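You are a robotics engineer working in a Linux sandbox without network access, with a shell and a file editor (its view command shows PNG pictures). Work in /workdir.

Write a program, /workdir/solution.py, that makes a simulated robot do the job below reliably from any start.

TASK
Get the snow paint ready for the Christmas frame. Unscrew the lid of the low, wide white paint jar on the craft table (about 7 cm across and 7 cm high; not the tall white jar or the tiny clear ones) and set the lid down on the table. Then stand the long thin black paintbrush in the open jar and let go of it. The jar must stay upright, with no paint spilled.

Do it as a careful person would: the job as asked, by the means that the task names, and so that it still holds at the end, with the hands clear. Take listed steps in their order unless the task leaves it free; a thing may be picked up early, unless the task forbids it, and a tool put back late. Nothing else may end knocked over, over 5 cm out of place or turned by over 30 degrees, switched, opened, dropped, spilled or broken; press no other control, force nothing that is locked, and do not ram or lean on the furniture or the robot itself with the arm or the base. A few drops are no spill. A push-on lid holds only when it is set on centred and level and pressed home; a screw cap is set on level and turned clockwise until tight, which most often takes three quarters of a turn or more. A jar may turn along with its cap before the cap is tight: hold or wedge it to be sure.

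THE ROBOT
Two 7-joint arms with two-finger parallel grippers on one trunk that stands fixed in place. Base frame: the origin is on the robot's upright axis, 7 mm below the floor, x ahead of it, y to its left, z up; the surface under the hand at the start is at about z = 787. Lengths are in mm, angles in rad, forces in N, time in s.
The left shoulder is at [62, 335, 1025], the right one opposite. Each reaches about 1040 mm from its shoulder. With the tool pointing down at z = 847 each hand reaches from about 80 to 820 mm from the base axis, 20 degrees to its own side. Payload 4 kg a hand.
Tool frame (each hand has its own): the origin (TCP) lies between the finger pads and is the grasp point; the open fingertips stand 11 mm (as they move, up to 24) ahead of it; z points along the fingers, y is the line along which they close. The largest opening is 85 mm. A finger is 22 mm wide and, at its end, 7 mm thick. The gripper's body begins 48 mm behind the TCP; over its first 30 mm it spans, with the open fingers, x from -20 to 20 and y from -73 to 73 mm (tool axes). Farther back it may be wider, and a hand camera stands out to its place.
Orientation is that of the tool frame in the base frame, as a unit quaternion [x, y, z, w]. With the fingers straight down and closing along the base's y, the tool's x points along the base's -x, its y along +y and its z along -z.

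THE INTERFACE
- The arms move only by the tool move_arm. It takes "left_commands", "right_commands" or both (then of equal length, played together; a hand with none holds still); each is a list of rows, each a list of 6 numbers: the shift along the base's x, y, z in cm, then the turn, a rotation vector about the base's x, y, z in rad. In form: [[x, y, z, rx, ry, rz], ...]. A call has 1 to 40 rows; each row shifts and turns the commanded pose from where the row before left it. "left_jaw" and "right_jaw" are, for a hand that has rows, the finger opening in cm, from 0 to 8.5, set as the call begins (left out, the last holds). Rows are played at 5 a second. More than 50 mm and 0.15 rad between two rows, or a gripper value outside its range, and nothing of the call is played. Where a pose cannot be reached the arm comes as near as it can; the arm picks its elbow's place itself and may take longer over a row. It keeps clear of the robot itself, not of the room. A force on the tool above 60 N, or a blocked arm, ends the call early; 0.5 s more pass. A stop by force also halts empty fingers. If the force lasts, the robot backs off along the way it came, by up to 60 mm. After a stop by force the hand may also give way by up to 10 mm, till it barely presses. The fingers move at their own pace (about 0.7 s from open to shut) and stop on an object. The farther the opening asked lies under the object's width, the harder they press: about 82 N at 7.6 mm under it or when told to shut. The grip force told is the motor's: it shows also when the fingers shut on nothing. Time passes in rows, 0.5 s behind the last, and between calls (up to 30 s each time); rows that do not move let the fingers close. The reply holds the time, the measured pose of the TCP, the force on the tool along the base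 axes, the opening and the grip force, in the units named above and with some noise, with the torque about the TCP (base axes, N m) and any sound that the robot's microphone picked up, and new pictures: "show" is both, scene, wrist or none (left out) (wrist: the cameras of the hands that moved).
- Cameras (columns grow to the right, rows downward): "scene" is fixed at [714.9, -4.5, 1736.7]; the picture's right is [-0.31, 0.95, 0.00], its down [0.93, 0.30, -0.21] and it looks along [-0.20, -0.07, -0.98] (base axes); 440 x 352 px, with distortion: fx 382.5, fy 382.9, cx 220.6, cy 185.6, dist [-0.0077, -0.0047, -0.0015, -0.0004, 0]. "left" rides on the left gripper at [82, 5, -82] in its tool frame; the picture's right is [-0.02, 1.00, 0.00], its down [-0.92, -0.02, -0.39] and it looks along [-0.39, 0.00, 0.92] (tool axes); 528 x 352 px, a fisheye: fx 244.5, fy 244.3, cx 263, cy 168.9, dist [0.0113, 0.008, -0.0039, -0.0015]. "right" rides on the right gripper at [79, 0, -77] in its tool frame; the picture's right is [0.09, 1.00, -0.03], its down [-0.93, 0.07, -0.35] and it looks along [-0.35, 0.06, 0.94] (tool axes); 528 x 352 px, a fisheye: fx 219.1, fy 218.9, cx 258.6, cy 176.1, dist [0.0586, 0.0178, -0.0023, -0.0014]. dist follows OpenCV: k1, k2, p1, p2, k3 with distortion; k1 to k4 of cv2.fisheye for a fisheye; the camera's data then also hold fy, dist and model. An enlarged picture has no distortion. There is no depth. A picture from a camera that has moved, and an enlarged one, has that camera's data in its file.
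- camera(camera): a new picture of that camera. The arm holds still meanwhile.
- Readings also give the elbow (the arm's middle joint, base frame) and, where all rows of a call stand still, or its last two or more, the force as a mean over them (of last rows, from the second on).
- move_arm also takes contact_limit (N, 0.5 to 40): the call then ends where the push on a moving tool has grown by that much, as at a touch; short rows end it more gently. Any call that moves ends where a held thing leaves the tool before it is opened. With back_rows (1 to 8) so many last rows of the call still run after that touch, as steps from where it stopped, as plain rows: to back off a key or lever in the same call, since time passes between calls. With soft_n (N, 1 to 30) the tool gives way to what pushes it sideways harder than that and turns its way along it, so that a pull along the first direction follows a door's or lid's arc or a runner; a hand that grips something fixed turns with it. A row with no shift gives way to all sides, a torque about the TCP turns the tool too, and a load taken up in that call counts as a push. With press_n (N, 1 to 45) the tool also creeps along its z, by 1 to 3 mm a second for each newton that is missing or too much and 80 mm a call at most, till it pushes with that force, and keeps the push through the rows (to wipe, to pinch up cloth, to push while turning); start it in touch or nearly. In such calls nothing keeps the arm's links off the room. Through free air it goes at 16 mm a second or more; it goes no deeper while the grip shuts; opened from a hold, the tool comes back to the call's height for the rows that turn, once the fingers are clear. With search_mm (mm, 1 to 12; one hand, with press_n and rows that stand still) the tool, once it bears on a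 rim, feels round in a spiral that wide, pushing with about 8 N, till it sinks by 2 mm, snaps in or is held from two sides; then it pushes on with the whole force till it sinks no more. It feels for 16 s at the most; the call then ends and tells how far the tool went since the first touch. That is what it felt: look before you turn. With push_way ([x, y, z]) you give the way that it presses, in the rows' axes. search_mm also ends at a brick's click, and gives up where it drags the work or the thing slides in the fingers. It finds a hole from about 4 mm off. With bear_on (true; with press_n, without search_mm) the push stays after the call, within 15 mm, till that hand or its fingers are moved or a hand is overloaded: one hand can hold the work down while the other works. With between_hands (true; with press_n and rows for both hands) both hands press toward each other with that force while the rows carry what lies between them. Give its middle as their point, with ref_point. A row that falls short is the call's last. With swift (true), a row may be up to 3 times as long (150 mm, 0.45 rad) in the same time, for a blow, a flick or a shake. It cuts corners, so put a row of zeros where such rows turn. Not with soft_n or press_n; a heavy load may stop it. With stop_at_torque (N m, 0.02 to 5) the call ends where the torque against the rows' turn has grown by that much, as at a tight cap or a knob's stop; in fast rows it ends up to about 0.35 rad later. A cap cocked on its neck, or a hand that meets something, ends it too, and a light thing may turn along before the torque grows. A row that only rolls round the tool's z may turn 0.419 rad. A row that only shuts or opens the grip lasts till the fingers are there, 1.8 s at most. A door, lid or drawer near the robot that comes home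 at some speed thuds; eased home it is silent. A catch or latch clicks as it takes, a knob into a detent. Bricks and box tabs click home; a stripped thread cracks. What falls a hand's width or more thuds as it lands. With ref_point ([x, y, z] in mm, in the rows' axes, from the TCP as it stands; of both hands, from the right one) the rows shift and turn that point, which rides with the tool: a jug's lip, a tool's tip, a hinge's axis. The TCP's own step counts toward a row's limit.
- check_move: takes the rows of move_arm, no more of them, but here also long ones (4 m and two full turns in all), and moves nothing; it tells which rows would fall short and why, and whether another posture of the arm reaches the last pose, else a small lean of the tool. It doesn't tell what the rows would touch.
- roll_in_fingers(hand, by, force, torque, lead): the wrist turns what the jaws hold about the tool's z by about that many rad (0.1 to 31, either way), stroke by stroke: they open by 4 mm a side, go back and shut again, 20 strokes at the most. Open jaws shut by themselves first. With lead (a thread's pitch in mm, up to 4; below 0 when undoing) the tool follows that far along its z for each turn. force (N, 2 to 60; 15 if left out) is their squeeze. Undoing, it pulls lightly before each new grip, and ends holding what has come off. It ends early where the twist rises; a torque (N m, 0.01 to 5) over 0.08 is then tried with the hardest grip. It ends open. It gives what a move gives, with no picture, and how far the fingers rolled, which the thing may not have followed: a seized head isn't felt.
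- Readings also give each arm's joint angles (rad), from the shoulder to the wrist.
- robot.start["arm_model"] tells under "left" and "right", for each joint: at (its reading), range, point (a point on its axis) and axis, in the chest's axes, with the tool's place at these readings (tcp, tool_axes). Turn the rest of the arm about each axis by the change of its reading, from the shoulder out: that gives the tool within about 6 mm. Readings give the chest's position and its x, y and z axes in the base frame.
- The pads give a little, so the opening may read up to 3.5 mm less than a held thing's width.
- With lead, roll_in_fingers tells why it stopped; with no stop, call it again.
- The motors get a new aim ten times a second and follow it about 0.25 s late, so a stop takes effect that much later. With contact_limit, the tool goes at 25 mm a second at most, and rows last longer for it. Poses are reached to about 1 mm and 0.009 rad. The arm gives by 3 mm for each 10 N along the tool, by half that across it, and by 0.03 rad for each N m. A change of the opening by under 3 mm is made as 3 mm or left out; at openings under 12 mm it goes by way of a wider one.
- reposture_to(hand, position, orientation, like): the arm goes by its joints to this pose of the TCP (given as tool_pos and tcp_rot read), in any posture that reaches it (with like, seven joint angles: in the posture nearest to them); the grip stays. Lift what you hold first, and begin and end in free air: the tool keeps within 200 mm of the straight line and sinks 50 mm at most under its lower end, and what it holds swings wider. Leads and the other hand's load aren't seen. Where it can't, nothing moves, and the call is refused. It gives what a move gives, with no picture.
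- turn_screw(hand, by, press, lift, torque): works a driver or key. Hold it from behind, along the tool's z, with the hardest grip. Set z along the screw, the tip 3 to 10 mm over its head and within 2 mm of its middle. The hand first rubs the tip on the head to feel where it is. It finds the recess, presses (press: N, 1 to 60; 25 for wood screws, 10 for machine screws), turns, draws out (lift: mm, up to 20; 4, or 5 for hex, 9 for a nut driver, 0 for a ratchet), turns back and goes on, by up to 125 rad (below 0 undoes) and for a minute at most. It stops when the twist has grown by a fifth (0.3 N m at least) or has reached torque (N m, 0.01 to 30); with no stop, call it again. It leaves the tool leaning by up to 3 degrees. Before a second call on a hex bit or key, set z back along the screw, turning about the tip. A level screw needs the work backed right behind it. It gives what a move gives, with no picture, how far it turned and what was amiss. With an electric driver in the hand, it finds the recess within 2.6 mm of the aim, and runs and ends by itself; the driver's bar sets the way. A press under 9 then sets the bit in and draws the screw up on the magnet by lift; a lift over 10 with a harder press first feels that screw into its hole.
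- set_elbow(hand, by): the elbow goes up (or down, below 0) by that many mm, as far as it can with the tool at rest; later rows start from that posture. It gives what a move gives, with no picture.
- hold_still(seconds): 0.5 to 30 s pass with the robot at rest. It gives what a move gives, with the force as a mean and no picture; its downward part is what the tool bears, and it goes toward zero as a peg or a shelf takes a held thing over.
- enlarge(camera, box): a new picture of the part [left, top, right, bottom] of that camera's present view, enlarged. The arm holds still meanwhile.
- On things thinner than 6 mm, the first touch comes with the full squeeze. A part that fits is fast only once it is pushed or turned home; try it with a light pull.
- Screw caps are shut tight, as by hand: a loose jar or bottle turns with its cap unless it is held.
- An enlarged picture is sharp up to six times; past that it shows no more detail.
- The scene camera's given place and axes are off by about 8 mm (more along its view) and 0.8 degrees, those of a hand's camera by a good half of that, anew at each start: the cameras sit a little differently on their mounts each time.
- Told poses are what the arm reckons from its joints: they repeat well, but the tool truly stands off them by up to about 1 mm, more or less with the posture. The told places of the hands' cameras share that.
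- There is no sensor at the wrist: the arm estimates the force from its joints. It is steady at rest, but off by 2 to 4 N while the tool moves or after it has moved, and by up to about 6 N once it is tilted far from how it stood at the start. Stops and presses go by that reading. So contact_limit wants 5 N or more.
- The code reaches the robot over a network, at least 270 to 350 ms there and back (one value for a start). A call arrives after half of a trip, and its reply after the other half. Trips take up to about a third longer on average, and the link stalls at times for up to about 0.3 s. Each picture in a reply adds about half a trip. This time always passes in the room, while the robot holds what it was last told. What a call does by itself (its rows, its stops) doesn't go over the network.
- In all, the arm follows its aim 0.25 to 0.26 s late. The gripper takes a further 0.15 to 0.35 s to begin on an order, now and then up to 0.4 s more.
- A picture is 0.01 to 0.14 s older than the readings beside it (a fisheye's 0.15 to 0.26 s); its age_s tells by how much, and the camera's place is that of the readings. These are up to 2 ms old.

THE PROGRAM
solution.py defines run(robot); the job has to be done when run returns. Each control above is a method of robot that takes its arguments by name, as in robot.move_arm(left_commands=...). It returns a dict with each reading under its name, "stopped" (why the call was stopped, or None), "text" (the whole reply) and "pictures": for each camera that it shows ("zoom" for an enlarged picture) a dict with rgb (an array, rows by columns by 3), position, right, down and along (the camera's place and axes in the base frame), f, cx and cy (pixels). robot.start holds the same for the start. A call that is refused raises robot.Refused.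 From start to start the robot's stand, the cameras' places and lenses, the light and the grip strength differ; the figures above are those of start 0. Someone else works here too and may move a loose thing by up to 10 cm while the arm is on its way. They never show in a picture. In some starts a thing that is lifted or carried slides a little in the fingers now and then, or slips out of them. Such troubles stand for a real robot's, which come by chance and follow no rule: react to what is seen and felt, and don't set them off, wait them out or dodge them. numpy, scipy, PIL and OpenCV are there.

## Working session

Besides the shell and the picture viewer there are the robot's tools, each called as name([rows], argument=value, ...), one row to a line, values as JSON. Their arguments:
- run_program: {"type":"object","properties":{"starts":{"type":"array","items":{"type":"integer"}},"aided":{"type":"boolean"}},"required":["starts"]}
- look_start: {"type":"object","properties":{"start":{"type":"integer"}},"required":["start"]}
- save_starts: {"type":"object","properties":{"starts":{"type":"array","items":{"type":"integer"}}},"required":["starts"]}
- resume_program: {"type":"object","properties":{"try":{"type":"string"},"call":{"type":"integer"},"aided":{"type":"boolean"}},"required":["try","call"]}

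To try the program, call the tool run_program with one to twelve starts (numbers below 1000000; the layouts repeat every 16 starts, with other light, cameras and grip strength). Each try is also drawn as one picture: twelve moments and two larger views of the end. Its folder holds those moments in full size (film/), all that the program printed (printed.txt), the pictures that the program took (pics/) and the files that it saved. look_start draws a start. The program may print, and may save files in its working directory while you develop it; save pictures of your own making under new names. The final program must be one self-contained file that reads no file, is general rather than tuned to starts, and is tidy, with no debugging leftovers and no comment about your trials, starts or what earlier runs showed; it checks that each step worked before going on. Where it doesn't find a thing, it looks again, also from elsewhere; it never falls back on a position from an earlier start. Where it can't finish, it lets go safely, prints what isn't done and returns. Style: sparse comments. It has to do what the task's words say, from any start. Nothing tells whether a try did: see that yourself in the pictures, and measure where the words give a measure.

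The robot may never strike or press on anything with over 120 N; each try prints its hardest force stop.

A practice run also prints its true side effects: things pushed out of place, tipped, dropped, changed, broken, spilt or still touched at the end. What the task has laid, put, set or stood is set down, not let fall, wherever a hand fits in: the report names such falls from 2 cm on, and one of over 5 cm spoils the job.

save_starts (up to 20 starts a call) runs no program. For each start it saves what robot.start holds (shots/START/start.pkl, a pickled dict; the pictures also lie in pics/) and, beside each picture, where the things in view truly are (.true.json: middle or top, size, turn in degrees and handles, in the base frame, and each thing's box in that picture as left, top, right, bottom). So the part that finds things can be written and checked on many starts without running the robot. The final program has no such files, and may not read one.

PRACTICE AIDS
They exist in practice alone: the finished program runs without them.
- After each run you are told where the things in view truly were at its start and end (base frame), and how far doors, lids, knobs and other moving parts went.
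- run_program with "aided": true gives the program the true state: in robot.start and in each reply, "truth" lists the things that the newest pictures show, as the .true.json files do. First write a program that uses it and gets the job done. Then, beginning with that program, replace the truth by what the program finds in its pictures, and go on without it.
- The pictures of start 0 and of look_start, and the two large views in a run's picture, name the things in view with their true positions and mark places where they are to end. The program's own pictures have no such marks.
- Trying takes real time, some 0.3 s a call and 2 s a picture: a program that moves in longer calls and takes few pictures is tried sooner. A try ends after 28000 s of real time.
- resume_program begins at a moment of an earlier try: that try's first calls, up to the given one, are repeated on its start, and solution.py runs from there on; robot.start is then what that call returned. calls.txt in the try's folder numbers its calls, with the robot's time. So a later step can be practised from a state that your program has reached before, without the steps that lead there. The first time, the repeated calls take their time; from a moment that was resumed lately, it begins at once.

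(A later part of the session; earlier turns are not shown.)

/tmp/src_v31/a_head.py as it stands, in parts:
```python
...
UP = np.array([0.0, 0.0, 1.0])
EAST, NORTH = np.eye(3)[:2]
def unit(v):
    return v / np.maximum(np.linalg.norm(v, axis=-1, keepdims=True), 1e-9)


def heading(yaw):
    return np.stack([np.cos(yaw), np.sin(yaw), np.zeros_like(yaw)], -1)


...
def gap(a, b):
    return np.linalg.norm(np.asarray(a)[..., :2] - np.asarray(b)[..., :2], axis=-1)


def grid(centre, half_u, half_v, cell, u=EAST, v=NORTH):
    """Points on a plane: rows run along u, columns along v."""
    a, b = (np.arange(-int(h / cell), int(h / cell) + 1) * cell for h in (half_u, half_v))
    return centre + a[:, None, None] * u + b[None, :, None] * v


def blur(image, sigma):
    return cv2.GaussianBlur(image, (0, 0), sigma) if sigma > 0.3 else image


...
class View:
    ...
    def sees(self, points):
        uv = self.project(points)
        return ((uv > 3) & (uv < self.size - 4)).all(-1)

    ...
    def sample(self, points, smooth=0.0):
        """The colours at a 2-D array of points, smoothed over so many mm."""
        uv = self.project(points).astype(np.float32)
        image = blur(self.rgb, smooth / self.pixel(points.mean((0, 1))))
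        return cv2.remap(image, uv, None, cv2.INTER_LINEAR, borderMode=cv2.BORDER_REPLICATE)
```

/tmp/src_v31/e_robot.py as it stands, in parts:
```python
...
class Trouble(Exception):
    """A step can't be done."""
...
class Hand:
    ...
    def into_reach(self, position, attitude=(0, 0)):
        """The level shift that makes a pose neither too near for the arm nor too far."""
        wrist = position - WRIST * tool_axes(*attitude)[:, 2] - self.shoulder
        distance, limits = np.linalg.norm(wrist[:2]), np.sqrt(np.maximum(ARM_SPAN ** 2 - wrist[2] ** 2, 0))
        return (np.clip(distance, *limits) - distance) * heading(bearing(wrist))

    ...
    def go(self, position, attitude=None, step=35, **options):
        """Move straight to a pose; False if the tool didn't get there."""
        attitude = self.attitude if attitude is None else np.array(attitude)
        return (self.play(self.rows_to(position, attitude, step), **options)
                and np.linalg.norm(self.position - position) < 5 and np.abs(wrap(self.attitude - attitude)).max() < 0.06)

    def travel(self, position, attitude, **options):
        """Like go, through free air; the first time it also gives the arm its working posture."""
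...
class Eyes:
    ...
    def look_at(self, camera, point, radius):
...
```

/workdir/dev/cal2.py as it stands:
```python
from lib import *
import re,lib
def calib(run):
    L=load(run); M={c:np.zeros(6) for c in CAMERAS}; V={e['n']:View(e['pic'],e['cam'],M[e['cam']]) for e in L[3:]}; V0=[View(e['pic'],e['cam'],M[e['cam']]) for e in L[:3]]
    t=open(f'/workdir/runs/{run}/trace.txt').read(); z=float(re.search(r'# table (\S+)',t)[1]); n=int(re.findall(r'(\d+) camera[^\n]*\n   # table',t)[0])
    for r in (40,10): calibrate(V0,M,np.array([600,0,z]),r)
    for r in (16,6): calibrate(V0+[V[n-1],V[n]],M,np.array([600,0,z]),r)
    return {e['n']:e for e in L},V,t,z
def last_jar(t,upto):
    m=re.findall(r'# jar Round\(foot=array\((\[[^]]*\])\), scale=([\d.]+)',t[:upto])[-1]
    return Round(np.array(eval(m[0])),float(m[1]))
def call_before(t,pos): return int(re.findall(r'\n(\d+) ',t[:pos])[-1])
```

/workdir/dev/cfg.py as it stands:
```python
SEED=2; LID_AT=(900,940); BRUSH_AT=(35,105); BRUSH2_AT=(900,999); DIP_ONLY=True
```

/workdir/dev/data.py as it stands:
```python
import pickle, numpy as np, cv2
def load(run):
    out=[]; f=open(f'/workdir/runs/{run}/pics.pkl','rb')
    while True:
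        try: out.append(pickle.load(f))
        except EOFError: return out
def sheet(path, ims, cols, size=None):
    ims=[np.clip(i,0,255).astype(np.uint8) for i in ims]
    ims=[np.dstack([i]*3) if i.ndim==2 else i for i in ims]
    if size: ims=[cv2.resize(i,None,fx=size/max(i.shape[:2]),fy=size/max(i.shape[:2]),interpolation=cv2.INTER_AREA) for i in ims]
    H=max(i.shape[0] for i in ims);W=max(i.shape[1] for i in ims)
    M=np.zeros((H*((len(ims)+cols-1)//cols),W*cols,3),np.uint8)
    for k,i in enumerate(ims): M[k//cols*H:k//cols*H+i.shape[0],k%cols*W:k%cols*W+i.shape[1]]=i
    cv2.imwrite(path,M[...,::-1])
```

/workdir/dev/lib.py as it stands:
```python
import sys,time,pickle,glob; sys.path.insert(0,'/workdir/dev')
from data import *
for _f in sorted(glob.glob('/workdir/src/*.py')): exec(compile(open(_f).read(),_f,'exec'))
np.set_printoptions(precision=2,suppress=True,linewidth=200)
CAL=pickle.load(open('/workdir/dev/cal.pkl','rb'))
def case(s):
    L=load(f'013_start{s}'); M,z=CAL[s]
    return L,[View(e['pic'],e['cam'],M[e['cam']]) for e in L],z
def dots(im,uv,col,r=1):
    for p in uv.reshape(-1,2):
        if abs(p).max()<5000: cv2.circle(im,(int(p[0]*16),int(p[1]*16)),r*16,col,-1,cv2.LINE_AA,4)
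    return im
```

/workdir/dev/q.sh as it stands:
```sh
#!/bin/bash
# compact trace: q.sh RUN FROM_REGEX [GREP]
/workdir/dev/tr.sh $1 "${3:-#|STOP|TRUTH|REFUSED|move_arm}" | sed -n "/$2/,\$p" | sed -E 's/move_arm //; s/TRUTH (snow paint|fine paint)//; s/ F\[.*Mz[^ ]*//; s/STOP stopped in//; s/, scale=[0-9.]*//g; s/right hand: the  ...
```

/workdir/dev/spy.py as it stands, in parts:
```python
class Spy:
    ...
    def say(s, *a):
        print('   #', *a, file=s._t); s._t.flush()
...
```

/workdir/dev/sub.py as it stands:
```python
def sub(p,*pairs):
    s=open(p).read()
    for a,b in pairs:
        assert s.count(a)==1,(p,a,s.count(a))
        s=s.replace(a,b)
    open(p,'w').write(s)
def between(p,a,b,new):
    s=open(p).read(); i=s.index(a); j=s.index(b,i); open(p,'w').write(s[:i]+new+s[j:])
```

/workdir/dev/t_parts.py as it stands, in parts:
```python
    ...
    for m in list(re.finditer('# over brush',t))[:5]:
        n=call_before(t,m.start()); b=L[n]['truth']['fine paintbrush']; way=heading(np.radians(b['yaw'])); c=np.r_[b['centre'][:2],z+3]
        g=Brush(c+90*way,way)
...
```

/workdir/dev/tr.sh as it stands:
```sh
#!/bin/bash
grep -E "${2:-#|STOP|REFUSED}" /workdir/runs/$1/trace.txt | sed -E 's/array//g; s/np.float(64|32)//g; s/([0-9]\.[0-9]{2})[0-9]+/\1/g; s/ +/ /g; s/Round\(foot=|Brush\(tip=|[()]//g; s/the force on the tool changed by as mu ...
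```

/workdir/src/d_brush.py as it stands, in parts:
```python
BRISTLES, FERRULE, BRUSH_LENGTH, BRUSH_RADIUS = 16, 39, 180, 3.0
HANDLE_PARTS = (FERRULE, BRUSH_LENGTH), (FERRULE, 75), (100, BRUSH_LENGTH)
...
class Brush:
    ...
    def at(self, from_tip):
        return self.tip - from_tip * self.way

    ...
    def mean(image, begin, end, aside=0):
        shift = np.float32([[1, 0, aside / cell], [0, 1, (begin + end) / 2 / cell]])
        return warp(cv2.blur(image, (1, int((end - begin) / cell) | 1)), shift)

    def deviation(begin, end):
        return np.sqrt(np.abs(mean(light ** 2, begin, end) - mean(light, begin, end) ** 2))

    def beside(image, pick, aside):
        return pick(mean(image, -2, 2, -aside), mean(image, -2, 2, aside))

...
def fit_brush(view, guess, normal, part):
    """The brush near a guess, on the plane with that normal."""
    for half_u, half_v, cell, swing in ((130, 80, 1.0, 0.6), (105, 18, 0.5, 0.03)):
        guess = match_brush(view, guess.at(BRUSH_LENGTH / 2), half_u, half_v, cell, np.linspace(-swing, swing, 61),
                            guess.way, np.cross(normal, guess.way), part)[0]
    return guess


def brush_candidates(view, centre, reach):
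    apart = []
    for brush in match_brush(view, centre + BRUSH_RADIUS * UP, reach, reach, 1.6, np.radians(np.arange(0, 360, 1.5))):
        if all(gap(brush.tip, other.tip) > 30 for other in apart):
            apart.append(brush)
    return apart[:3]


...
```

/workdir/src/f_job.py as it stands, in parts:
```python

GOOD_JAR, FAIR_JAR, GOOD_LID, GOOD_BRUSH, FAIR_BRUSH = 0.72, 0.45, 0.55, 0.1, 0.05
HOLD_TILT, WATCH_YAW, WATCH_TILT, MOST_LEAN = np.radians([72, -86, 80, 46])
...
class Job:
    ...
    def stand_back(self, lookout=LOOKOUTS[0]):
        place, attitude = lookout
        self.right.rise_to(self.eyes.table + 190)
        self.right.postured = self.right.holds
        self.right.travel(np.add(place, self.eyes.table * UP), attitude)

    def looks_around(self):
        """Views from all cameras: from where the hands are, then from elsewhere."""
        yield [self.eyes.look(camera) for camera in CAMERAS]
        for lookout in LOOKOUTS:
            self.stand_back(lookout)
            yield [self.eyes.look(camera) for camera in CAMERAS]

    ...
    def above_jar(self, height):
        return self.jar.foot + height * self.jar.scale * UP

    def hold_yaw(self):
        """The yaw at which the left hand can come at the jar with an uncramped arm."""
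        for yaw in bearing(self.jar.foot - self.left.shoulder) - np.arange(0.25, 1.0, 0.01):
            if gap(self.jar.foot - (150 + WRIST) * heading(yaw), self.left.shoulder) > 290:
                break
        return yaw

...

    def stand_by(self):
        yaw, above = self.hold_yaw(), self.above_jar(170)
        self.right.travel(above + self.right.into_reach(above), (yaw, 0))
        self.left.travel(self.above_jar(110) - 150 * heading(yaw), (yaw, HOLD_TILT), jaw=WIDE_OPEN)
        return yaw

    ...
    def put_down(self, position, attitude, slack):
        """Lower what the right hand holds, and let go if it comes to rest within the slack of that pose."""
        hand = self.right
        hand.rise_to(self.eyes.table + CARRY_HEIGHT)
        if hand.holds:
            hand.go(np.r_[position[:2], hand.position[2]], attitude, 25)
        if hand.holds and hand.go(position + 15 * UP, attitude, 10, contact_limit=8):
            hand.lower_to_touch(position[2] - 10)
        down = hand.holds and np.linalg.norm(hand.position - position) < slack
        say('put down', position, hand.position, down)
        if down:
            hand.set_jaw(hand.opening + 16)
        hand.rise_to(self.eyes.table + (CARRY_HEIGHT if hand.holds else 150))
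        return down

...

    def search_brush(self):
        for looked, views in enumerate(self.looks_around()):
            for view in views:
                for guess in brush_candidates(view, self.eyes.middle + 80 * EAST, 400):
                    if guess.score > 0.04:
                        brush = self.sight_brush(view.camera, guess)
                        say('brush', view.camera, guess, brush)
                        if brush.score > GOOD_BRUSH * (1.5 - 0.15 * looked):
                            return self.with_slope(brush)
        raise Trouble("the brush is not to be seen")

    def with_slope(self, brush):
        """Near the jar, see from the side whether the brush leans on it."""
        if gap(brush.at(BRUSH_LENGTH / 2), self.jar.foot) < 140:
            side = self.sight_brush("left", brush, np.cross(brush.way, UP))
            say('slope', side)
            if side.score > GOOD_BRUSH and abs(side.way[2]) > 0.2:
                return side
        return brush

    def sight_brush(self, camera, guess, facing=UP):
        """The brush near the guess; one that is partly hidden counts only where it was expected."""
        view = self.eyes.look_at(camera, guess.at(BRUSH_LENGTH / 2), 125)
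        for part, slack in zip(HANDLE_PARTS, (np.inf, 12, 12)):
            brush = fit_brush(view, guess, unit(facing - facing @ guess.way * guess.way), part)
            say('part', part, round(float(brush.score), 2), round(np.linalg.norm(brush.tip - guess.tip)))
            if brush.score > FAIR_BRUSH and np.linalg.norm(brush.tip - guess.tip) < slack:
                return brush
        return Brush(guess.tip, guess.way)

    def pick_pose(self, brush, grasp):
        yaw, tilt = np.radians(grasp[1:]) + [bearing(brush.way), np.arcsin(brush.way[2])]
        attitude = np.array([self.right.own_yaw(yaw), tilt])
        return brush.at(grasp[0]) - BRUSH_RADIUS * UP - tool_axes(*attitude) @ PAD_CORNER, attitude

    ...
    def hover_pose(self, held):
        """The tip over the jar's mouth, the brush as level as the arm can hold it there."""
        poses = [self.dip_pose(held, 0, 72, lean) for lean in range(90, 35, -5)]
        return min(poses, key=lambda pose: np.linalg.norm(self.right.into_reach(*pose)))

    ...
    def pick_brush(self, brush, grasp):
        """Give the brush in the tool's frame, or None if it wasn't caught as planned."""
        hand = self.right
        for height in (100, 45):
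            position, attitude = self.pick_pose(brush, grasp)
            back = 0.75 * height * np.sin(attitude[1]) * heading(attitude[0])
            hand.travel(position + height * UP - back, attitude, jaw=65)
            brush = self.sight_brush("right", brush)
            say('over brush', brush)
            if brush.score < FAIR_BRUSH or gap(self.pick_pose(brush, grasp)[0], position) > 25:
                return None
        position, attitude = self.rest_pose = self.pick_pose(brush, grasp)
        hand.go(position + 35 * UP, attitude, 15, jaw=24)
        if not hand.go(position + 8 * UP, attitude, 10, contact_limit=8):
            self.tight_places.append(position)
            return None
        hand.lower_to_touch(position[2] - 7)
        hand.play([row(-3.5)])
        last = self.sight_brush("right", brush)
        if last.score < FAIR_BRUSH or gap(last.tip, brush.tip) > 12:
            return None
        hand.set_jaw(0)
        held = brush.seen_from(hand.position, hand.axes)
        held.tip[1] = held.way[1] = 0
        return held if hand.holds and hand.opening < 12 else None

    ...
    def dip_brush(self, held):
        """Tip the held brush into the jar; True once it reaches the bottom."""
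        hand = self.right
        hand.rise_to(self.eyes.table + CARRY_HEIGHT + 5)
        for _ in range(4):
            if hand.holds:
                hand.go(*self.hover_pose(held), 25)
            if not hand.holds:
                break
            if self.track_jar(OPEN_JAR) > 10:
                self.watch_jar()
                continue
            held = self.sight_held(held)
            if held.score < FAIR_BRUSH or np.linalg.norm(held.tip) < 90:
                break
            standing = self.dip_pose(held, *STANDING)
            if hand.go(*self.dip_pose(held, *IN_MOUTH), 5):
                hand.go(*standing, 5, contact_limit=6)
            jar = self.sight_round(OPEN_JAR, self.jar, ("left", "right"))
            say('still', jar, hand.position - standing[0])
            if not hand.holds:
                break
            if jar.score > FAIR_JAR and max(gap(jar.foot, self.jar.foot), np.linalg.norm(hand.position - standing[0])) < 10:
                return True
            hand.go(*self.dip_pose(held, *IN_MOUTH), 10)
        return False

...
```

```bash
cd /workdir && for s in 2 12; do dev/q.sh 034_start$s 'PHANTOM open' 'PHANTOM|move_arm|TRUTH snow paint jar \[|# (jar|search|still)' | sed -E 's/ q\[.*\]//' | head -22; echo; done; dev/q.sh 034_start7 'PHANTOM brush' 'PHANTOM|STOP|TRUTH fine|# (part|brush|put|held|jar)' | head -40
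```

```text
 # PHANTOM open [-44.34 73.51 0. ]
112 t=216.7 L [474.0,249.5,895.2] o84.8
113 t=218.6 R [742.3,-10.7,870.4] o6.4
114 t=221.1 R [578.5,-50.5,869.6] o6.4
 # jar [ 503.53, -126.12, 774.11], score=0.10
 # search [ 544.43, -193.38, 776.54], score=0.99 [ 544.43, -193.38, 776.54], score=0.99
121 t=235.6 L [518.8,177.5,895.7] o84.8
122 t=236.7 R [569.8,-58.6,869.3] o6.4
 # jar [ 543.6 , -194.88, 774.62], score=0.75
129 t=247.1 R [505.4,-176.3,909.1] o6.4
  jar [522.0, -217.0, 803.0] -97.0 0 [775.0, 832.0]
130 t=249.8 R [524.5,-185.7,872.0] o6.4
  jar [518.0, -221.0, 803.0] -97.0 0 [775.0, 832.0]
 # still [ 546.42, -193.03, 774.7 ], score=0.11 [-0.03 -0.43 -0.36]
135 t=254.2 R [505.4,-175.2,910.2] o6.4
136 t=256.5 R [462.0,-153.6,876.6] o6.4
 # jar [ 547.35, -194.08, 773.57], score=0.12
 # search [ 517.56, -221.88, 775.38], score=0.95 [ 517.56, -221.88, 775.38], score=0.95
144 t=270.3 L [491.1,147.0,895.7] o84.8
145 t=271.3 R [461.2,-154.1,876.4] o6.4
 # jar [ 517.27, -222.26, 775.34], score=0.83
152 t=279.0 R [479.2,-201.7,911.7] o6.4

 # PHANTOM open [42.85 48.39 0. ]
138 t=247.8 L [627.8,270.3,892.7] o85.1
139 t=249.8 R [762.4,4.1,869.4] o0.0  row 5 LOST
140 t=252.0 R [762.1,4.0,963.9] o0.0
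 # jar [ 657.66, -103.12, 772.05], score=0.08
 # search [ 612.04, -146.37, 776.03], score=0.80 [ 611.65, -145.45, 774.08], score=0.94
156 t=272.1 R [450.8,-300.2,1033.4] o0.0
163 t=283.4 R [706.2,-15.3,897.6] o64.6
166 t=286.9 R [732.9,-8.3,842.5] o64.6
169 t=290.8 R [755.8,1.1,833.5] o23.7
170 t=292.8 R [755.2,-0.1,806.0] o23.7
171 t=295.1 R [755.5,-0.3,799.1] o23.7  row 7 right hand: touch
172 t=296.1 R [755.6,-0.2,799.1] o23.7
174 t=298.9 R [755.9,-0.1,799.3] o6.4
175 t=300.8 R [755.8,-0.1,869.6] o6.4
176 t=303.0 R [632.4,-43.9,869.0] o6.4
 # jar [ 611.07, -149.17, 772.42], score=0.64
183 t=313.5 R [557.6,-123.8,931.1] o6.4
  jar [590.0, -159.0, 800.0] -108.0 0 [772.0, 829.0]
184 t=316.1 R [575.1,-133.8,894.0] o6.4
  jar [589.0, -161.0, 800.0] -110.0 0 [772.0, 829.0]
 # still [ 609.48, -152.05, 772.19], score=0.10 [-0.8 -0.49 0.23]

 # PHANTOM brush [-54.31 -25.51 -0. ]
 # part 39, 180 0.0 101
 # part 39, 75 0.04 110
 # part 100, 180 0.01 45
 # part 39, 180 0.48 2
 # brush scene [841.45, 215.28, 790.89], way=[0.9 , 0.43, 0. ], score=0.27 [842.57, 214.1 , 790.89], way=[0.91, 0.43, 0.
 # part 39, 180 0.35 2
 # part 39, 180 0.21 1
104 t=207.6 R [749.3,173.1,812.2] o24.0 q[0.9,1.2,0.6,1.0,-0.7,0.4,0.1]  row 8 right hand: touch
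 # part 39, 180 0.14 0
 # PHANTOM open [-18.23 65.27 0. ]
 brush [761.0, 177.0, 862.0] 24.0 3 [858.0, 866.0]
 brush [467.0, 25.0, 859.0] -8.0 4 [855.0, 863.0]
 # jar [553.93, 14.23, 789.47], score=0.15
 brush [487.0, -33.0, 861.0] -14.0 5 [857.0, 864.0]
 # jar [572.35, -54.07, 787.33], score=0.76
 # part 39, 180 0.3 1
 # held [572.56, -53.61, 859.49], way=[ 0.97, -0.24, 0.01], score=0.29 [59.52, 0. , 84.92], way=[ 0.75, -0. , 0.66], sco
 brush [523.0, -41.0, 899.0] -15.0 52 [826.0, 972.0]
 brush [542.0, -47.0, 862.0] -14.0 52 [789.0, 935.0]
 brush [538.0, -47.0, 860.0] -11.0 43 [796.0, 923.0]
 # jar [572.18, -53.79, 787.62], score=0.79
 brush [537.0, -49.0, 860.0] -10.0 43 [796.0, 923.0]
 brush [516.0, -45.0, 884.0] -10.0 43 [820.0, 948.0]
 brush [515.0, -45.0, 924.0] -10.0 43 [860.0, 987.0]
 brush [490.0, -35.0, 861.0] -14.0 0 [857.0, 865.0]
 # jar [572.53, -54.45, 787.42], score=0.78
 # part 39, 180 0.01 4
 # part 39, 75 0.02 5
 # part 100, 180 0.01 75
 # held [571.81, -54.68, 859.4 ], way=[ 0.97, -0.24, 0. ], score=0.0 [85.65, -1.34, 85.59], way=[ 0.74, -0. , 0.67], sco
 brush [490.0, -36.0, 879.0] -14.0 1 [876.0, 883.0]
 brush [782.0, 189.0, 879.0] 25.0 9 [875.0, 884.0]
 brush [784.0, 187.0, 821.0] 24.0 9 [815.0, 828.0]
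157 t=291.6 R [751.4,173.3,812.3] o6.0 q[0.7,1.1,0.0,1.0,0.4,0.3,-0.6]  row 12 right hand: touch
 brush [785.0, 188.0, 807.0] 24.0 9 [801.0, 813.0]
 # put down [749.69 172.83 812.79] [751.4 173.3 812.3] True
 brush [784.0, 188.0, 790.0] 24.0 9 [787.0, 794.0]
 # jar [572.52, -53.58, 787.87], score=0.70
 # part 39, 180 0.05 2
```

```bash
cd /workdir && grep -E '^(114|121|122|129|145|152) ' runs/034_start2/trace.txt | cut -c1-200; grep -E '^(138|176|183) ' runs/034_start12/trace.txt | cut -c1-200; grep -E '^ *122' -A3 runs/034_start2/calls.txt | cut -c1-400; dev/q.sh 034_start7 'put down \[749' 'put down|enlarge|# (part|brush)' | tail -22 | cut -c1-150
```

```text
114 move_arm t=221.1 R [578.5,-50.5,869.6] F[-1.1,2.6,-2.3] Mz-0.18 o6.4 g40.9 q[3.1,-1.3,1.6,2.0,2.1,1.7,-1.9]
121 move_arm t=235.6 L [518.8,177.5,895.7] F[-1.9,-1.5,-1.1] Mz0.6 o84.8 g0.0 q[-0.2,1.0,0.2,1.8,1.8,-1.6,-0.3]
122 move_arm t=236.7 R [569.8,-58.6,869.3] F[0.1,4.7,-0.1] Mz-0.47 o6.4 g41.1 q[3.1,-1.3,1.6,2.0,2.0,1.7,-1.9]
129 move_arm t=247.1 R [505.4,-176.3,909.1] F[1.6,1.1,-2.3] Mz-0.13 o6.4 g41.2 q[2.7,-1.3,1.4,1.5,1.1,1.7,-1.6]
145 move_arm t=271.3 R [461.2,-154.1,876.4] F[2.0,2.0,-2.3] Mz-0.13 o6.4 g40.6 q[3.1,-1.1,1.6,2.2,1.6,1.7,-2.5]
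152 move_arm t=279.0 R [479.2,-201.7,911.7] F[-0.5,-1.0,-2.4] Mz-0.17 o6.4 g41.2 q[2.6,-1.3,1.4,1.6,1.1,1.7,-1.7]
138 move_arm t=247.8 L [627.8,270.3,892.7] F[0.9,1.5,-1.8] Mz-0.27 o85.1 g0.1 q[-0.3,1.2,0.2,1.2,1.8,-1.8,-0.6]
176 move_arm t=303.0 R [632.4,-43.9,869.0] F[1.9,0.2,-1.6] Mz0.12 o6.4 g48.8 q[3.1,-1.3,1.6,1.8,2.1,1.6,-1.7]
183 move_arm t=313.5 R [557.6,-123.8,931.1] F[0.4,0.5,-1.2] Mz0.01 o6.4 g48.7 q[2.9,-1.2,1.5,1.2,1.1,1.8,-1.5]
122 236.7 s move_arm
123 237.1 s camera
124 237.6 s enlarge
125 238.2 s camera
 # put down [749.69 172.83 812.79] [751.4 173.3 812.3] True
162 enlarge t=297.3 {'camera': 'left','box': [208,63,286,141]}
165 enlarge t=297.3 {'camera': 'left','box': [175,13,315,154]}
183 enlarge t=346.5 {'camera': 'right','box': [221,107,381,267]}
 # part 39, 180 0.05 2
 # part 39, 75 0.11 2
 # brush right [ 702.02, -240.79, 790.89], way=[ 0.13, -0.99, 0. ], score=0.04 [ 700.84, -242.96, 790.89], way=[ 0.13, -
190 enlarge t=368.3 {'camera': 'right','box': [46,25,185,165]}
 # part 39, 180 0.1 0
 # brush right [ 698.45, -234.47, 790.89], way=[ 0.08, -1. , 0. ], score=0.06 [ 698.94, -234.5 , 790.89], way=[ 0.13, -0
192 enlarge t=368.3 {'camera': 'right','box': [32,47,168,182]}
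 # part 39, 180 0.02 134
 # part 39, 75 0.16 113
 # part 100, 180 0.0 130
 # brush right [ 683.2 , -192. , 790.89], way=[-0., -1., -0.], score=0.05 [ 683.2 , -192. , 790.89], way=[-0., -1., -0.]
```

```bash
cd /workdir && grep -E '^1(6[6-9]|7[0-9]|8[0-9]) ' runs/034_start7/trace.txt | cut -c1-70 | tr '\n' ';' | sed "s/{'camera': //g"; cd dev; python3 - <<'E'
from cal2 import *
L,V,t,z=calib('034_start7')
G=grid(np.array([784,188,z+3]),130,100,0.6)
ks=[k for k in V if k>167 and V[k].sees(np.array([784,188,z]))][:7]
print(ks,[V[k].camera for k in ks])
sheet('/workdir/v/a.png',[V[k].sample(G) for k in ks]+[cv2.resize(V[max(k for k in V if k<154 and V[k].camera=='left')].rgb,(333,333))],4)
E
```

```text
166 camera t=297.3 'right'};167 reposture_to t=306.6 R [449.4,-299.7,1047.4] F[-0.3,-0.1,0.4] Mz-0;168 move_arm t=307.7 R [450.4,-300.3,1048.2] F[-0.3,0.5,-0.4] Mz-0.3 o;169 camera t=307.7 'scene'};170 camera t=307.7 'left'};171 camera t=307.7 'right'};172 reposture_to t=323.6 R [450.4,-300.4,1048.2] F[-0.3,0.3,-0.3] Mz-0;173 move_arm t=324.7 R [449.6,-299.4,1047.2] F[0.1,1.4,-0.4] Mz-0.4 o2;174 camera t=324.7 'scene'};175 camera t=324.7 'left'};176 camera t=324.7 'right'};177 reposture_to t=345.4 R [560.2,-99.9,1027.9] F[0.1,-1.2,0.2] Mz-0.0;178 move_arm t=346.5 R [560.0,-100.0,1028.1] F[-0.1,-0.5,-0.1] Mz-0.03;179 camera t=346.5 'scene'};180 camera t=346.5 'left'};181 camera t=346.5 'right'};182 camera t=346.5 'right'};183 enlarge t=346.5 'right','box': [221,107,381,267]};184 reposture_to t=367.2 R [480.3,-250.3,1068.0] F[1.7,0.1,1.1] Mz-0.2;185 move_arm t=368.3 R [479.4,-249.4,1067.5] F[1.7,-0.2,1.2] Mz-0.22 o;186 camera t=368.3 'scene'};187 camera t=368.3 'left'};188 camera t=368.3 'right'};189 camera t=368.3 'right'};[169, 170, 174, 175, 179, 180, 181] ['scene', 'left',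 'scene', 'left', 'scene', 'left', 'right']
```

View /workdir/v/a.png

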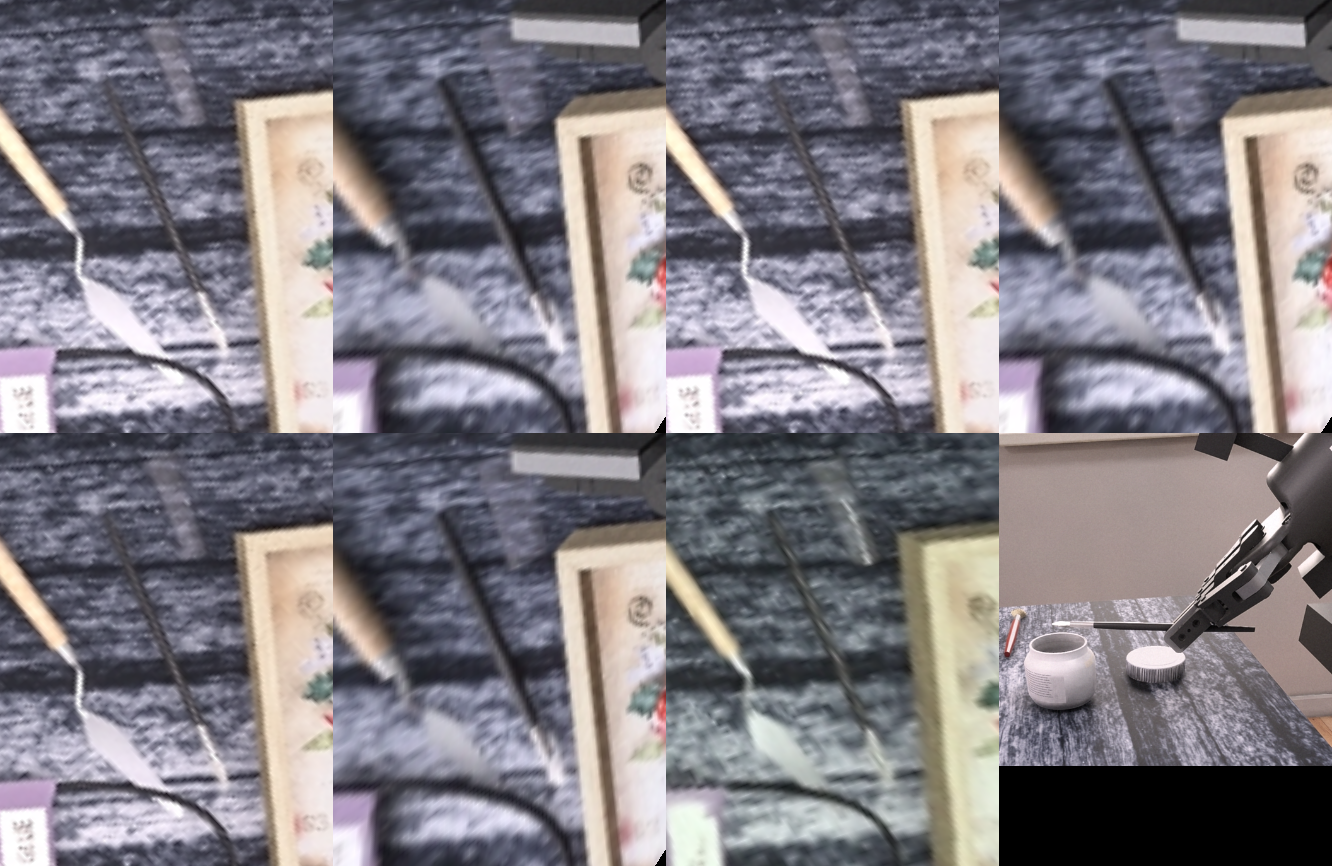

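```bash
cd /workdir/dev; cat > t_wet.py <<'E'
from cal2 import *
import lib,inspect
src=open('/workdir/src/d_brush.py').read()
alt=src.replace("    plain =","    bristles = np.maximum(bristles, 0.4 * np.tanh(mean(light, 3, BRISTLES) - mean(light, *shaft)))\n    plain =")
for run,ks in (('034_start7',(169,170,179,181,182,186,188)),('032_start11',(99,100,101)),('033_start9',None),('033_start2',None)):
    L,V,t,z=calib(run)
    if ks is None:
        n=call_before(t,t.index('# put down')); ks=[k for k in V if k>n][:3]
    for k in ks:
        b=L[k]['truth']['fine paintbrush']; tip=np.r_[b['centre'][:2],z+3]+90*heading(np.radians(b['yaw']))
        print(run,k,V[k].camera,end=' ')
        for s in (src,alt):
            exec(s,lib.__dict__)
            print([(round(float(c.score),2),round(float(gap(c.tip,tip)))) for c in lib.brush_candidates(V[k],np.array([680,0,z]),400)],end=' | ')
        print()
E
python3 t_wet.py
```

```text
034_start7 169 scene [(0.02, 5), (0.02, 542), (0.02, 144)] | [(0.2, 273), (0.15, 525), (0.14, 482)] | 
034_start7 170 left [(0.03, 172), (0.02, 424), (0.02, 425)] | [(0.2, 291), (0.18, 2), (0.18, 449)] | 
034_start7 179 scene [(0.03, 3), (0.02, 315), (0.01, 193)] | [(0.23, 575), (0.22, 273), (0.18, 610)] | 
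034_start7 181 right [(0.04, 494), (0.03, 75), (0.02, 176)] | [(0.2, 256), (0.19, 373), (0.18, 117)] | 
034_start7 182 right [(0.03, 75), (0.03, 494), (0.02, 176)] | [(0.2, 258), (0.19, 373), (0.19, 118)] | 
034_start7 186 scene [(0.03, 6), (0.02, 517), (0.02, 577)] | [(0.21, 273), (0.18, 748), (0.16, 527)] | 
034_start7 188 right [(0.06, 489), (0.05, 455), (0.03, 563)] | [(0.18, 560), (0.17, 760), (0.15, 227)] | 
032_start11 99 scene [(0.17, 4), (0.03, 345), (0.01, 207)] | [(0.18, 152), (0.17, 4), (0.14, 219)] | 
032_start11 100 left [(0.01, 1), (0.01, 407), (0.01, 125)] | [(0.17, 283), (0.14, 291), (0.12, 224)] | 
032_start11 101 right [(0.19, 2), (0.03, 345), (0.02, 311)] | [(0.21, 139), (0.19, 2), (0.17, 173)] | 
033_start9 59 scene [(0.18, 2), (0.05, 498), (0.02, 255)] | [(0.22, 253), (0.19, 457), (0.18, 2)] | 
033_start9 60 left [(0.38, 1), (0.05, 190), (0.05, 362)] | [(0.38, 1), (0.15, 136), (0.13, 545)] | 
033_start9 61 right [(0.03, 519), (0.02, 599), (0.02, 569)] | [(0.18, 452), (0.15, 471), (0.12, 528)] | 
033_start2 59 scene [(0.19, 3), (0.02, 520), (0.02, 320)] | [(0.19, 3), (0.16, 333), (0.13, 559)] | 
033_start2 60 left [(0.14, 4), (0.02, 136), (0.02, 190)] | [(0.16, 14), (0.14, 208), (0.13, 421)] | 
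033_start2 61 right [(0.19, 2), (0.03, 441), (0.02, 292)] | [(0.19, 2), (0.16, 326), (0.14, 472)] | 
```

```bash
cd /workdir/dev; cat > t_wet.py <<'E'
from cal2 import *
import lib,inspect
src=open('/workdir/src/d_brush.py').read()
alt=src.replace("    plain =","""    tuft = mean(light, 3, BRISTLES); fer = mean(light, BRISTLES, FERRULE)
    paint = np.minimum(tuft - np.maximum(beside(tuft, np.maximum, 7), mean(light, -12, -3)), fer - beside(fer, np.maximum, 7))
    bristles = np.maximum(bristles, paint * 2 * dark.clip(0))
    plain =""")
for run,ks in (('034_start7',(169,170,179,181,182,186,188)),('032_start11',(99,100,101)),('033_start9',None),('033_start2',None)):
    L,V,t,z=calib(run)
    if ks is None:
        n=call_before(t,t.index('# put down')); ks=[k for k in V if k>n][:3]
    for k in ks:
        b=L[k]['truth']['fine paintbrush']; tip=np.r_[b['centre'][:2],z+3]+90*heading(np.radians(b['yaw']))
        print(run,k,V[k].camera,end=' ')
        for s in (alt,src.replace("    plain =","    bristles = np.maximum(bristles, 2 * (dark - 0.25))\n    plain =")):
            exec(s,lib.__dict__)
            print([(round(float(c.score),2),round(float(gap(c.tip,tip)))) for c in lib.brush_candidates(V[k],np.array([680,0,z]),400)],end=' | ')
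        print()
E
python3 t_wet.py
```

```text
034_start7 169 scene [(0.02, 5), (0.02, 542), (0.02, 144)] | [(0.11, 527), (0.07, 445), (0.06, 434)] | 
034_start7 170 left [(0.03, 172), (0.02, 424), (0.02, 425)] | [(0.09, 3), (0.07, 151), (0.06, 215)] | 
034_start7 179 scene [(0.03, 3), (0.02, 315), (0.01, 193)] | [(0.07, 443), (0.06, 434), (0.05, 441)] | 
034_start7 181 right [(0.04, 494), (0.03, 75), (0.02, 176)] | [(0.07, 118), (0.04, 494), (0.04, 238)] | 
034_start7 182 right [(0.03, 75), (0.03, 494), (0.02, 176)] | [(0.08, 118), (0.04, 442), (0.04, 418)] | 
034_start7 186 scene [(0.03, 6), (0.02, 517), (0.02, 577)] | [(0.11, 527), (0.07, 445), (0.06, 214)] | 
034_start7 188 right [(0.06, 489), (0.05, 455), (0.03, 563)] | [(0.12, 527), (0.06, 486), (0.05, 455)] | 
032_start11 99 scene [(0.17, 4), (0.03, 345), (0.02, 355)] | [(0.17, 4), (0.08, 296), (0.07, 461)] | 
032_start11 100 left [(0.01, 1), (0.01, 407), (0.01, 125)] | [(0.08, 225), (0.07, 447), (0.01, 1)] | 
032_start11 101 right [(0.19, 2), (0.03, 345), (0.02, 311)] | [(0.19, 2), (0.05, 352), (0.04, 178)] | 
033_start9 59 scene [(0.18, 2), (0.05, 498), (0.02, 255)] | [(0.18, 2), (0.06, 295), (0.06, 506)] | 
033_start9 60 left [(0.38, 1), (0.05, 190), (0.05, 362)] | [(0.38, 1), (0.05, 190), (0.05, 362)] | 
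033_start9 61 right [(0.03, 519), (0.02, 599), (0.02, 569)] | [(0.12, 491), (0.07, 510), (0.04, 651)] | 
033_start2 59 scene [(0.19, 3), (0.02, 520), (0.02, 224)] | [(0.19, 3), (0.08, 287), (0.07, 226)] | 
033_start2 60 left [(0.14, 4), (0.02, 136), (0.02, 190)] | [(0.14, 4), (0.13, 147), (0.06, 140)] | 
033_start2 61 right [(0.19, 2), (0.03, 441), (0.02, 292)] | [(0.19, 2), (0.12, 210), (0.06, 367)] | 
```

```bash
cd /workdir && PYTHONPATH=dev python3 - <<'E'
from sub import *
p='src/d_brush.py'
between(p,"    light, warmth = (cv2.blur","    plain =",'''    def stands_out(image, *rivals):
        tuft = mean(image, 3, BRISTLES)
        return tuft - np.max([beside(tuft, np.maximum, 7), mean(image, -12, -3), *rivals], 0)

    light, warmth = (cv2.blur(image, (int(3 / cell) | 1, 1)) for image in (light, warmth))
    shaft = part[0] + 4, min(part[1], BRUSH_LENGTH - 30)
    uneven = deviation(*shaft)
    dark = mean(np.clip(beside(light, np.minimum, 5.5) - light, -0.3, 0.5), *part)
    handle = 3 * dark + np.log((beside(uneven, np.minimum, 6) + 0.05) / (uneven + 0.05))
    shine, tint = mean(light, BRISTLES, FERRULE), mean(warmth, BRISTLES, FERRULE)
    ferrule = shine - mean(light, FERRULE, FERRULE + 23) - 2 * np.abs(tint - mean(warmth, *shaft))
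    painted = 2 * dark.clip(0) * np.minimum(stands_out(light), shine - beside(shine, np.maximum, 7))
    bristles = np.maximum(2.5 * stands_out(warmth, tint), painted)
''')
E
cd dev; cat > t_wet2.py <<'E'
from cal2 import *
for run in ('034_start7','033_start2','032_start3','032_start4','034_start2'):
    L,V,t,z=calib(run)
    for m in re.finditer(r'# held Brush\(tip=array\((\[[^]]*\])\), way=array\((\[[^]]*\])',t):
        n=call_before(t,m.start()); g=Brush(np.array(eval(m[1])),unit(np.array(eval(m[2]))))
        print(run,n,[(round(float(f.score),2),round(float(np.linalg.norm(f.tip-g.tip)))) for f in (fit_brush(V[n],g,unit(np.cross(g.way,UP)),p) for p in HANDLE_PARTS[:2])])
E
python3 t_wet2.py
```

```text
034_start7 125 [(0.3, 1), (0.6, 1)]
034_start7 153 [(0.05, 6), (0.14, 6)]
033_start2 83 [(0.24, 0), (0.54, 1)]
033_start2 109 [(0.13, 0), (0.28, 1)]
032_start3 82 [(0.3, 0), (0.56, 2)]
032_start3 108 [(0.16, 0), (0.34, 34)]
032_start4 82 [(0.26, 1), (0.54, 1)]
032_start4 108 [(0.1, 1), (0.27, 6)]
034_start2 128 [(0.33, 0), (0.46, 1)]
034_start2 151 [(0.27, 0), (0.54, 1)]
034_start2 205 [(0.21, 1), (0.48, 1)]
034_start2 228 [(0.28, 0), (0.45, 1)]
```

```bash
cd /workdir && PYTHONPATH=dev python3 - <<'E'
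from sub import *
p='src/f_job.py'
between(p,"    def search_brush","    def pick_pose",'''    def search_brush(self):
        for views in self.looks_around():
            for view in views:
                for guess in brush_candidates(view, self.eyes.middle + 80 * EAST, 400):
                    brush = self.sight_brush(view.camera, guess)
                    say('brush', view.camera, guess, brush)
                    if brush and brush.score > GOOD_BRUSH:
                        return self.with_slope(brush)
        raise Trouble("the brush is not to be seen")

    def with_slope(self, brush):
        """Near the jar, see from the side whether the brush leans on it."""
        if gap(brush.at(BRUSH_LENGTH / 2), self.jar.foot) < 140:
            side = self.sight_brush("left", brush, np.cross(brush.way, UP))
            say('slope', side)
            if side and side.score > GOOD_BRUSH / 2 and abs(side.way[2]) > 0.2:
                return side
        return brush

    def sight_brush(self, camera, guess, facing=UP):
        """The brush near the guess, or None; one that is faint or partly hidden counts only where it was expected."""
        view = self.eyes.look_at(camera, guess.at(BRUSH_LENGTH / 2), 125)
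        for part in HANDLE_PARTS:
            brush = fit_brush(view, guess, unit(facing - facing @ guess.way * guess.way), part)
            say('part', part, round(float(brush.score), 2), round(np.linalg.norm(brush.tip - guess.tip)))
            if (brush.score > 0.06 and part == HANDLE_PARTS[0]
                    or brush.score > 0.01 and np.linalg.norm(brush.tip - guess.tip) < 12):
                return brush
        return None

''')
sub(p,("GOOD_JAR, FAIR_JAR, GOOD_LID, GOOD_BRUSH, FAIR_BRUSH = 0.72, 0.45, 0.55, 0.1, 0.05","GOOD_JAR, FAIR_JAR, GOOD_LID, GOOD_BRUSH = 0.72, 0.45, 0.55, 0.15"),
("if brush.score < FAIR_BRUSH or gap(","if not brush or gap("),
("if last.score < FAIR_BRUSH or","if not last or"),
("if held.score < FAIR_BRUSH or","if not held or"),
("""            if hand.holds:
                hand.go(*self.hover_pose(held), 25)
            if not hand.holds:
                break
""","""            if not (hand.holds and hand.go(*self.hover_pose(held), 25)):
                break
"""),
("""        self.right.postured = self.right.holds
        self.right.travel(np.add(place, self.eyes.table * UP), attitude)
""","""        self.right.go(np.add(place, self.eyes.table * UP), attitude)
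        self.right.postured = False
"""),
("""        hand = self.right
        for height in (100, 45):
""","""        hand = self.right
        if not hand.postured:
            self.wait_above_jar(0)
        for height in (100, 45):
"""),
("            hand.travel(position + height * UP - back","            hand.go(position + height * UP - back"),
("""    def stand_by(self):
        yaw, above = self.hold_yaw(), self.above_jar(170)
        self.right.travel(above + self.right.into_reach(above), (yaw, 0))
""","""    def wait_above_jar(self, yaw):
        above = self.above_jar(170)
        self.right.travel(above + self.right.into_reach(above), (yaw, 0))

    def stand_by(self):
        yaw = self.hold_yaw()
        self.wait_above_jar(yaw)
"""),
)
sub('src/d_brush.py',("        if all(gap(brush.tip, other.tip) > 30 for other in apart):","        if brush.score > 0.02 and all(gap(brush.tip, other.tip) > 30 for other in apart):"))
E
python3 dev/build.py dev dev/cfg.py dev/phantom.py
```

```text
1066 lines
```

run_program(starts=[2,7,12], aided=true)

```text
start 2: the program ran to its end; ended at 270 s after 147 calls; force stops 0; side effects: none; picture: runs/035_start2/film.png
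truly, at the start (base frame, mm): snow paint jar middle [545.0, -193.0, 803.0], turned -97.0 degrees; fine paintbrush middle [755.0, -8.0, 778.0], turned 17.0 degrees; snow paint jar lid middle [545.0, -193.0, 833.0], turned -97.0 degrees; soft dusting brush middle [543.0, -357.0, 780.0], turned -73.0 degrees; flat paintbrush middle [630.0, -348.0, 779.0], turned -88.0 degrees; clear wrapper middle [693.0, 19.0, 780.0], its own corners [[660.0, 27.0, 775.0], [665.0, 2.0, 775.0], [726.0, 19.0, 775.0], [723.0, 34.0, 775.0]], 72% lying open; small sorting dish middle [754.0, -293.0, 787.0], turned -36.0 degrees; sponge middle [729.0, -427.0, 791.0]; fox card middle [681.0, 330.0, 775.0], turned 117.0 degrees
truly, at the end (base frame, mm): snow paint jar middle [544.0, -193.0, 803.0], turned -97.0 degrees; fine paintbrush middle [514.0, -180.0, 846.0], turned -27.0 degrees; fox card middle [681.0, 330.0, 775.0], turned 117.0 degrees; snow paint jar lid middle [431.0, -226.0, 783.0], turned -56.0 degrees; clear wrapper middle [693.0, 19.0, 780.0], its own corners [[660.0, 27.0, 775.0], [665.0, 2.0, 775.0], [726.0, 19.0, 775.0], [723.0, 34.0, 775.0]], 73% lying open; soft dusting brush middle [543.0, -357.0, 780.0], turned -73.0 degrees; frosted paper sprig middle [742.0, 345.0, 775.0], turned 40.0 degrees; paper deer cutout middle [763.0, 325.0, 776.0], turned 18.0 degrees; flat paintbrush middle [630.0, -348.0, 779.0], turned -88.0 degrees; Christmas frame middle [828.0, 157.0, 789.0], turned -92.0 degrees; paper hat cutout middle [721.0, 425.0, 776.0], turned 96.0 degrees; paste spatula middle [774.0, -67.0, 782.0], turned -152.0 degrees; sponge middle [729.0, -427.0, 791.0]; small sorting dish middle [754.0, -293.0, 787.0], turned -36.0 degrees
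Done: the lid lies on the table and the brush stands in the jar.

start 7: the program ran to its end; ended at 262 s after 143 calls; force stops 0; side effects: none; picture: runs/035_start7/film.png
truly, at the start (base frame, mm): snow paint jar middle [574.0, -53.0, 815.0], turned -81.0 degrees; fine paintbrush middle [762.0, 177.0, 790.0], turned 25.0 degrees; snow paint jar lid middle [574.0, -53.0, 845.0], turned -81.0 degrees; soft dusting brush middle [644.0, -252.0, 792.0], turned -89.0 degrees; flat paintbrush middle [675.0, -146.0, 792.0], turned -74.0 degrees; clear wrapper middle [698.0, 196.0, 792.0], its own corners [[664.0, 199.0, 787.0], [672.0, 175.0, 787.0], [730.0, 200.0, 787.0], [726.0, 215.0, 788.0]], 72% lying open; paste spatula middle [790.0, 122.0, 794.0], turned -144.0 degrees; small sorting dish middle [762.0, -24.0, 800.0], turned -129.0 degrees
truly, at the end (base frame, mm): snow paint jar middle [572.0, -53.0, 815.0], turned -82.0 degrees; fine paintbrush middle [540.0, -47.0, 859.0], turned -13.0 degrees; clear wrapper middle [698.0, 196.0, 792.0], its own corners [[664.0, 199.0, 787.0], [672.0, 175.0, 787.0], [730.0, 200.0, 787.0], [726.0, 215.0, 788.0]], 72% lying open; Christmas frame middle [812.0, 351.0, 801.0], turned -84.0 degrees; paper deer cutout middle [725.0, 508.0, 788.0], turned 26.0 degrees; fox card middle [673.0, 548.0, 788.0], turned -35.0 degrees; frosted paper sprig middle [702.0, 525.0, 787.0], turned 48.0 degrees; snow paint jar lid middle [475.0, -118.0, 795.0], turned -43.0 degrees; paste spatula middle [790.0, 122.0, 794.0], turned -144.0 degrees; paper leaf middle [755.0, 527.0, 788.0], turned -127.0 degrees; soft dusting brush middle [644.0, -252.0, 792.0], turned -89.0 degrees; paper hat cutout middle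 [670.0, 601.0, 788.0], turned 104.0 degrees; paper baubles cutout middle [722.0, 583.0, 788.0], turned -128.0 degrees; plywood sledge shape middle [705.0, 617.0, 790.0], turned 72.0 degrees; paper poinsettia middle [708.0, 620.0, 787.0], turned 65.0 degrees; flat paintbrush middle [675.0, -146.0, 792.0], turned -74.0 degrees
Done: the lid lies on the table and the brush stands in the jar.

start 12: the program ran to its end; ended at 301 s after 176 calls; force stops 0; side effects: none; picture: runs/035_start12/film.png
truly, at the start (base frame, mm): snow paint jar middle [613.0, -146.0, 800.0], turned -111.0 degrees; fine paintbrush middle [803.0, 17.0, 775.0], turned 18.0 degrees; snow paint jar lid middle [613.0, -146.0, 830.0], turned -111.0 degrees; clear wrapper middle [741.0, 43.0, 777.0], its own corners [[707.0, 50.0, 772.0], [713.0, 25.0, 772.0], [774.0, 44.0, 772.0], [771.0, 58.0, 772.0]], 72% lying open; paste spatula middle [823.0, -42.0, 779.0], turned -151.0 degrees
truly, at the end (base frame, mm): snow paint jar middle [611.0, -149.0, 800.0], turned -113.0 degrees; fine paintbrush middle [580.0, -138.0, 844.0], turned -25.0 degrees; fox card middle [717.0, 381.0, 773.0], turned -7.0 degrees; clear wrapper middle [741.0, 43.0, 777.0], its own corners [[707.0, 50.0, 772.0], [713.0, 25.0, 772.0], [774.0, 44.0, 772.0], [771.0, 58.0, 772.0]], 72% lying open; snow paint jar lid middle [505.0, -190.0, 780.0], turned -69.0 degrees; frosted paper sprig middle [785.0, 370.0, 772.0], turned 41.0 degrees; paper deer cutout middle [807.0, 350.0, 773.0], turned 19.0 degrees; Christmas frame middle [873.0, 183.0, 786.0], turned -91.0 degrees; paper hat cutout middle [763.0, 449.0, 773.0], turned 97.0 degrees; paper leaf middle [838.0, 365.0, 773.0], turned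 -134.0 degrees; paper leaf middle [836.0, 392.0, 773.0], turned -40.0 degrees; paper baubles cutout middle [812.0, 424.0, 773.0], turned -135.0 degrees; paper leaf sprig middle [868.0, 355.0, 772.0], turned -73.0 degrees; plywood sledge shape middle [800.0, 460.0, 774.0], turned 65.0 degrees; paper poinsettia middle [803.0, 463.0, 772.0], turned 58.0 degrees; soft dusting brush middle [665.0, -385.0, 777.0], turned -89.0 degrees
Done: the lid lies on the table and the brush stands in the jar.
```

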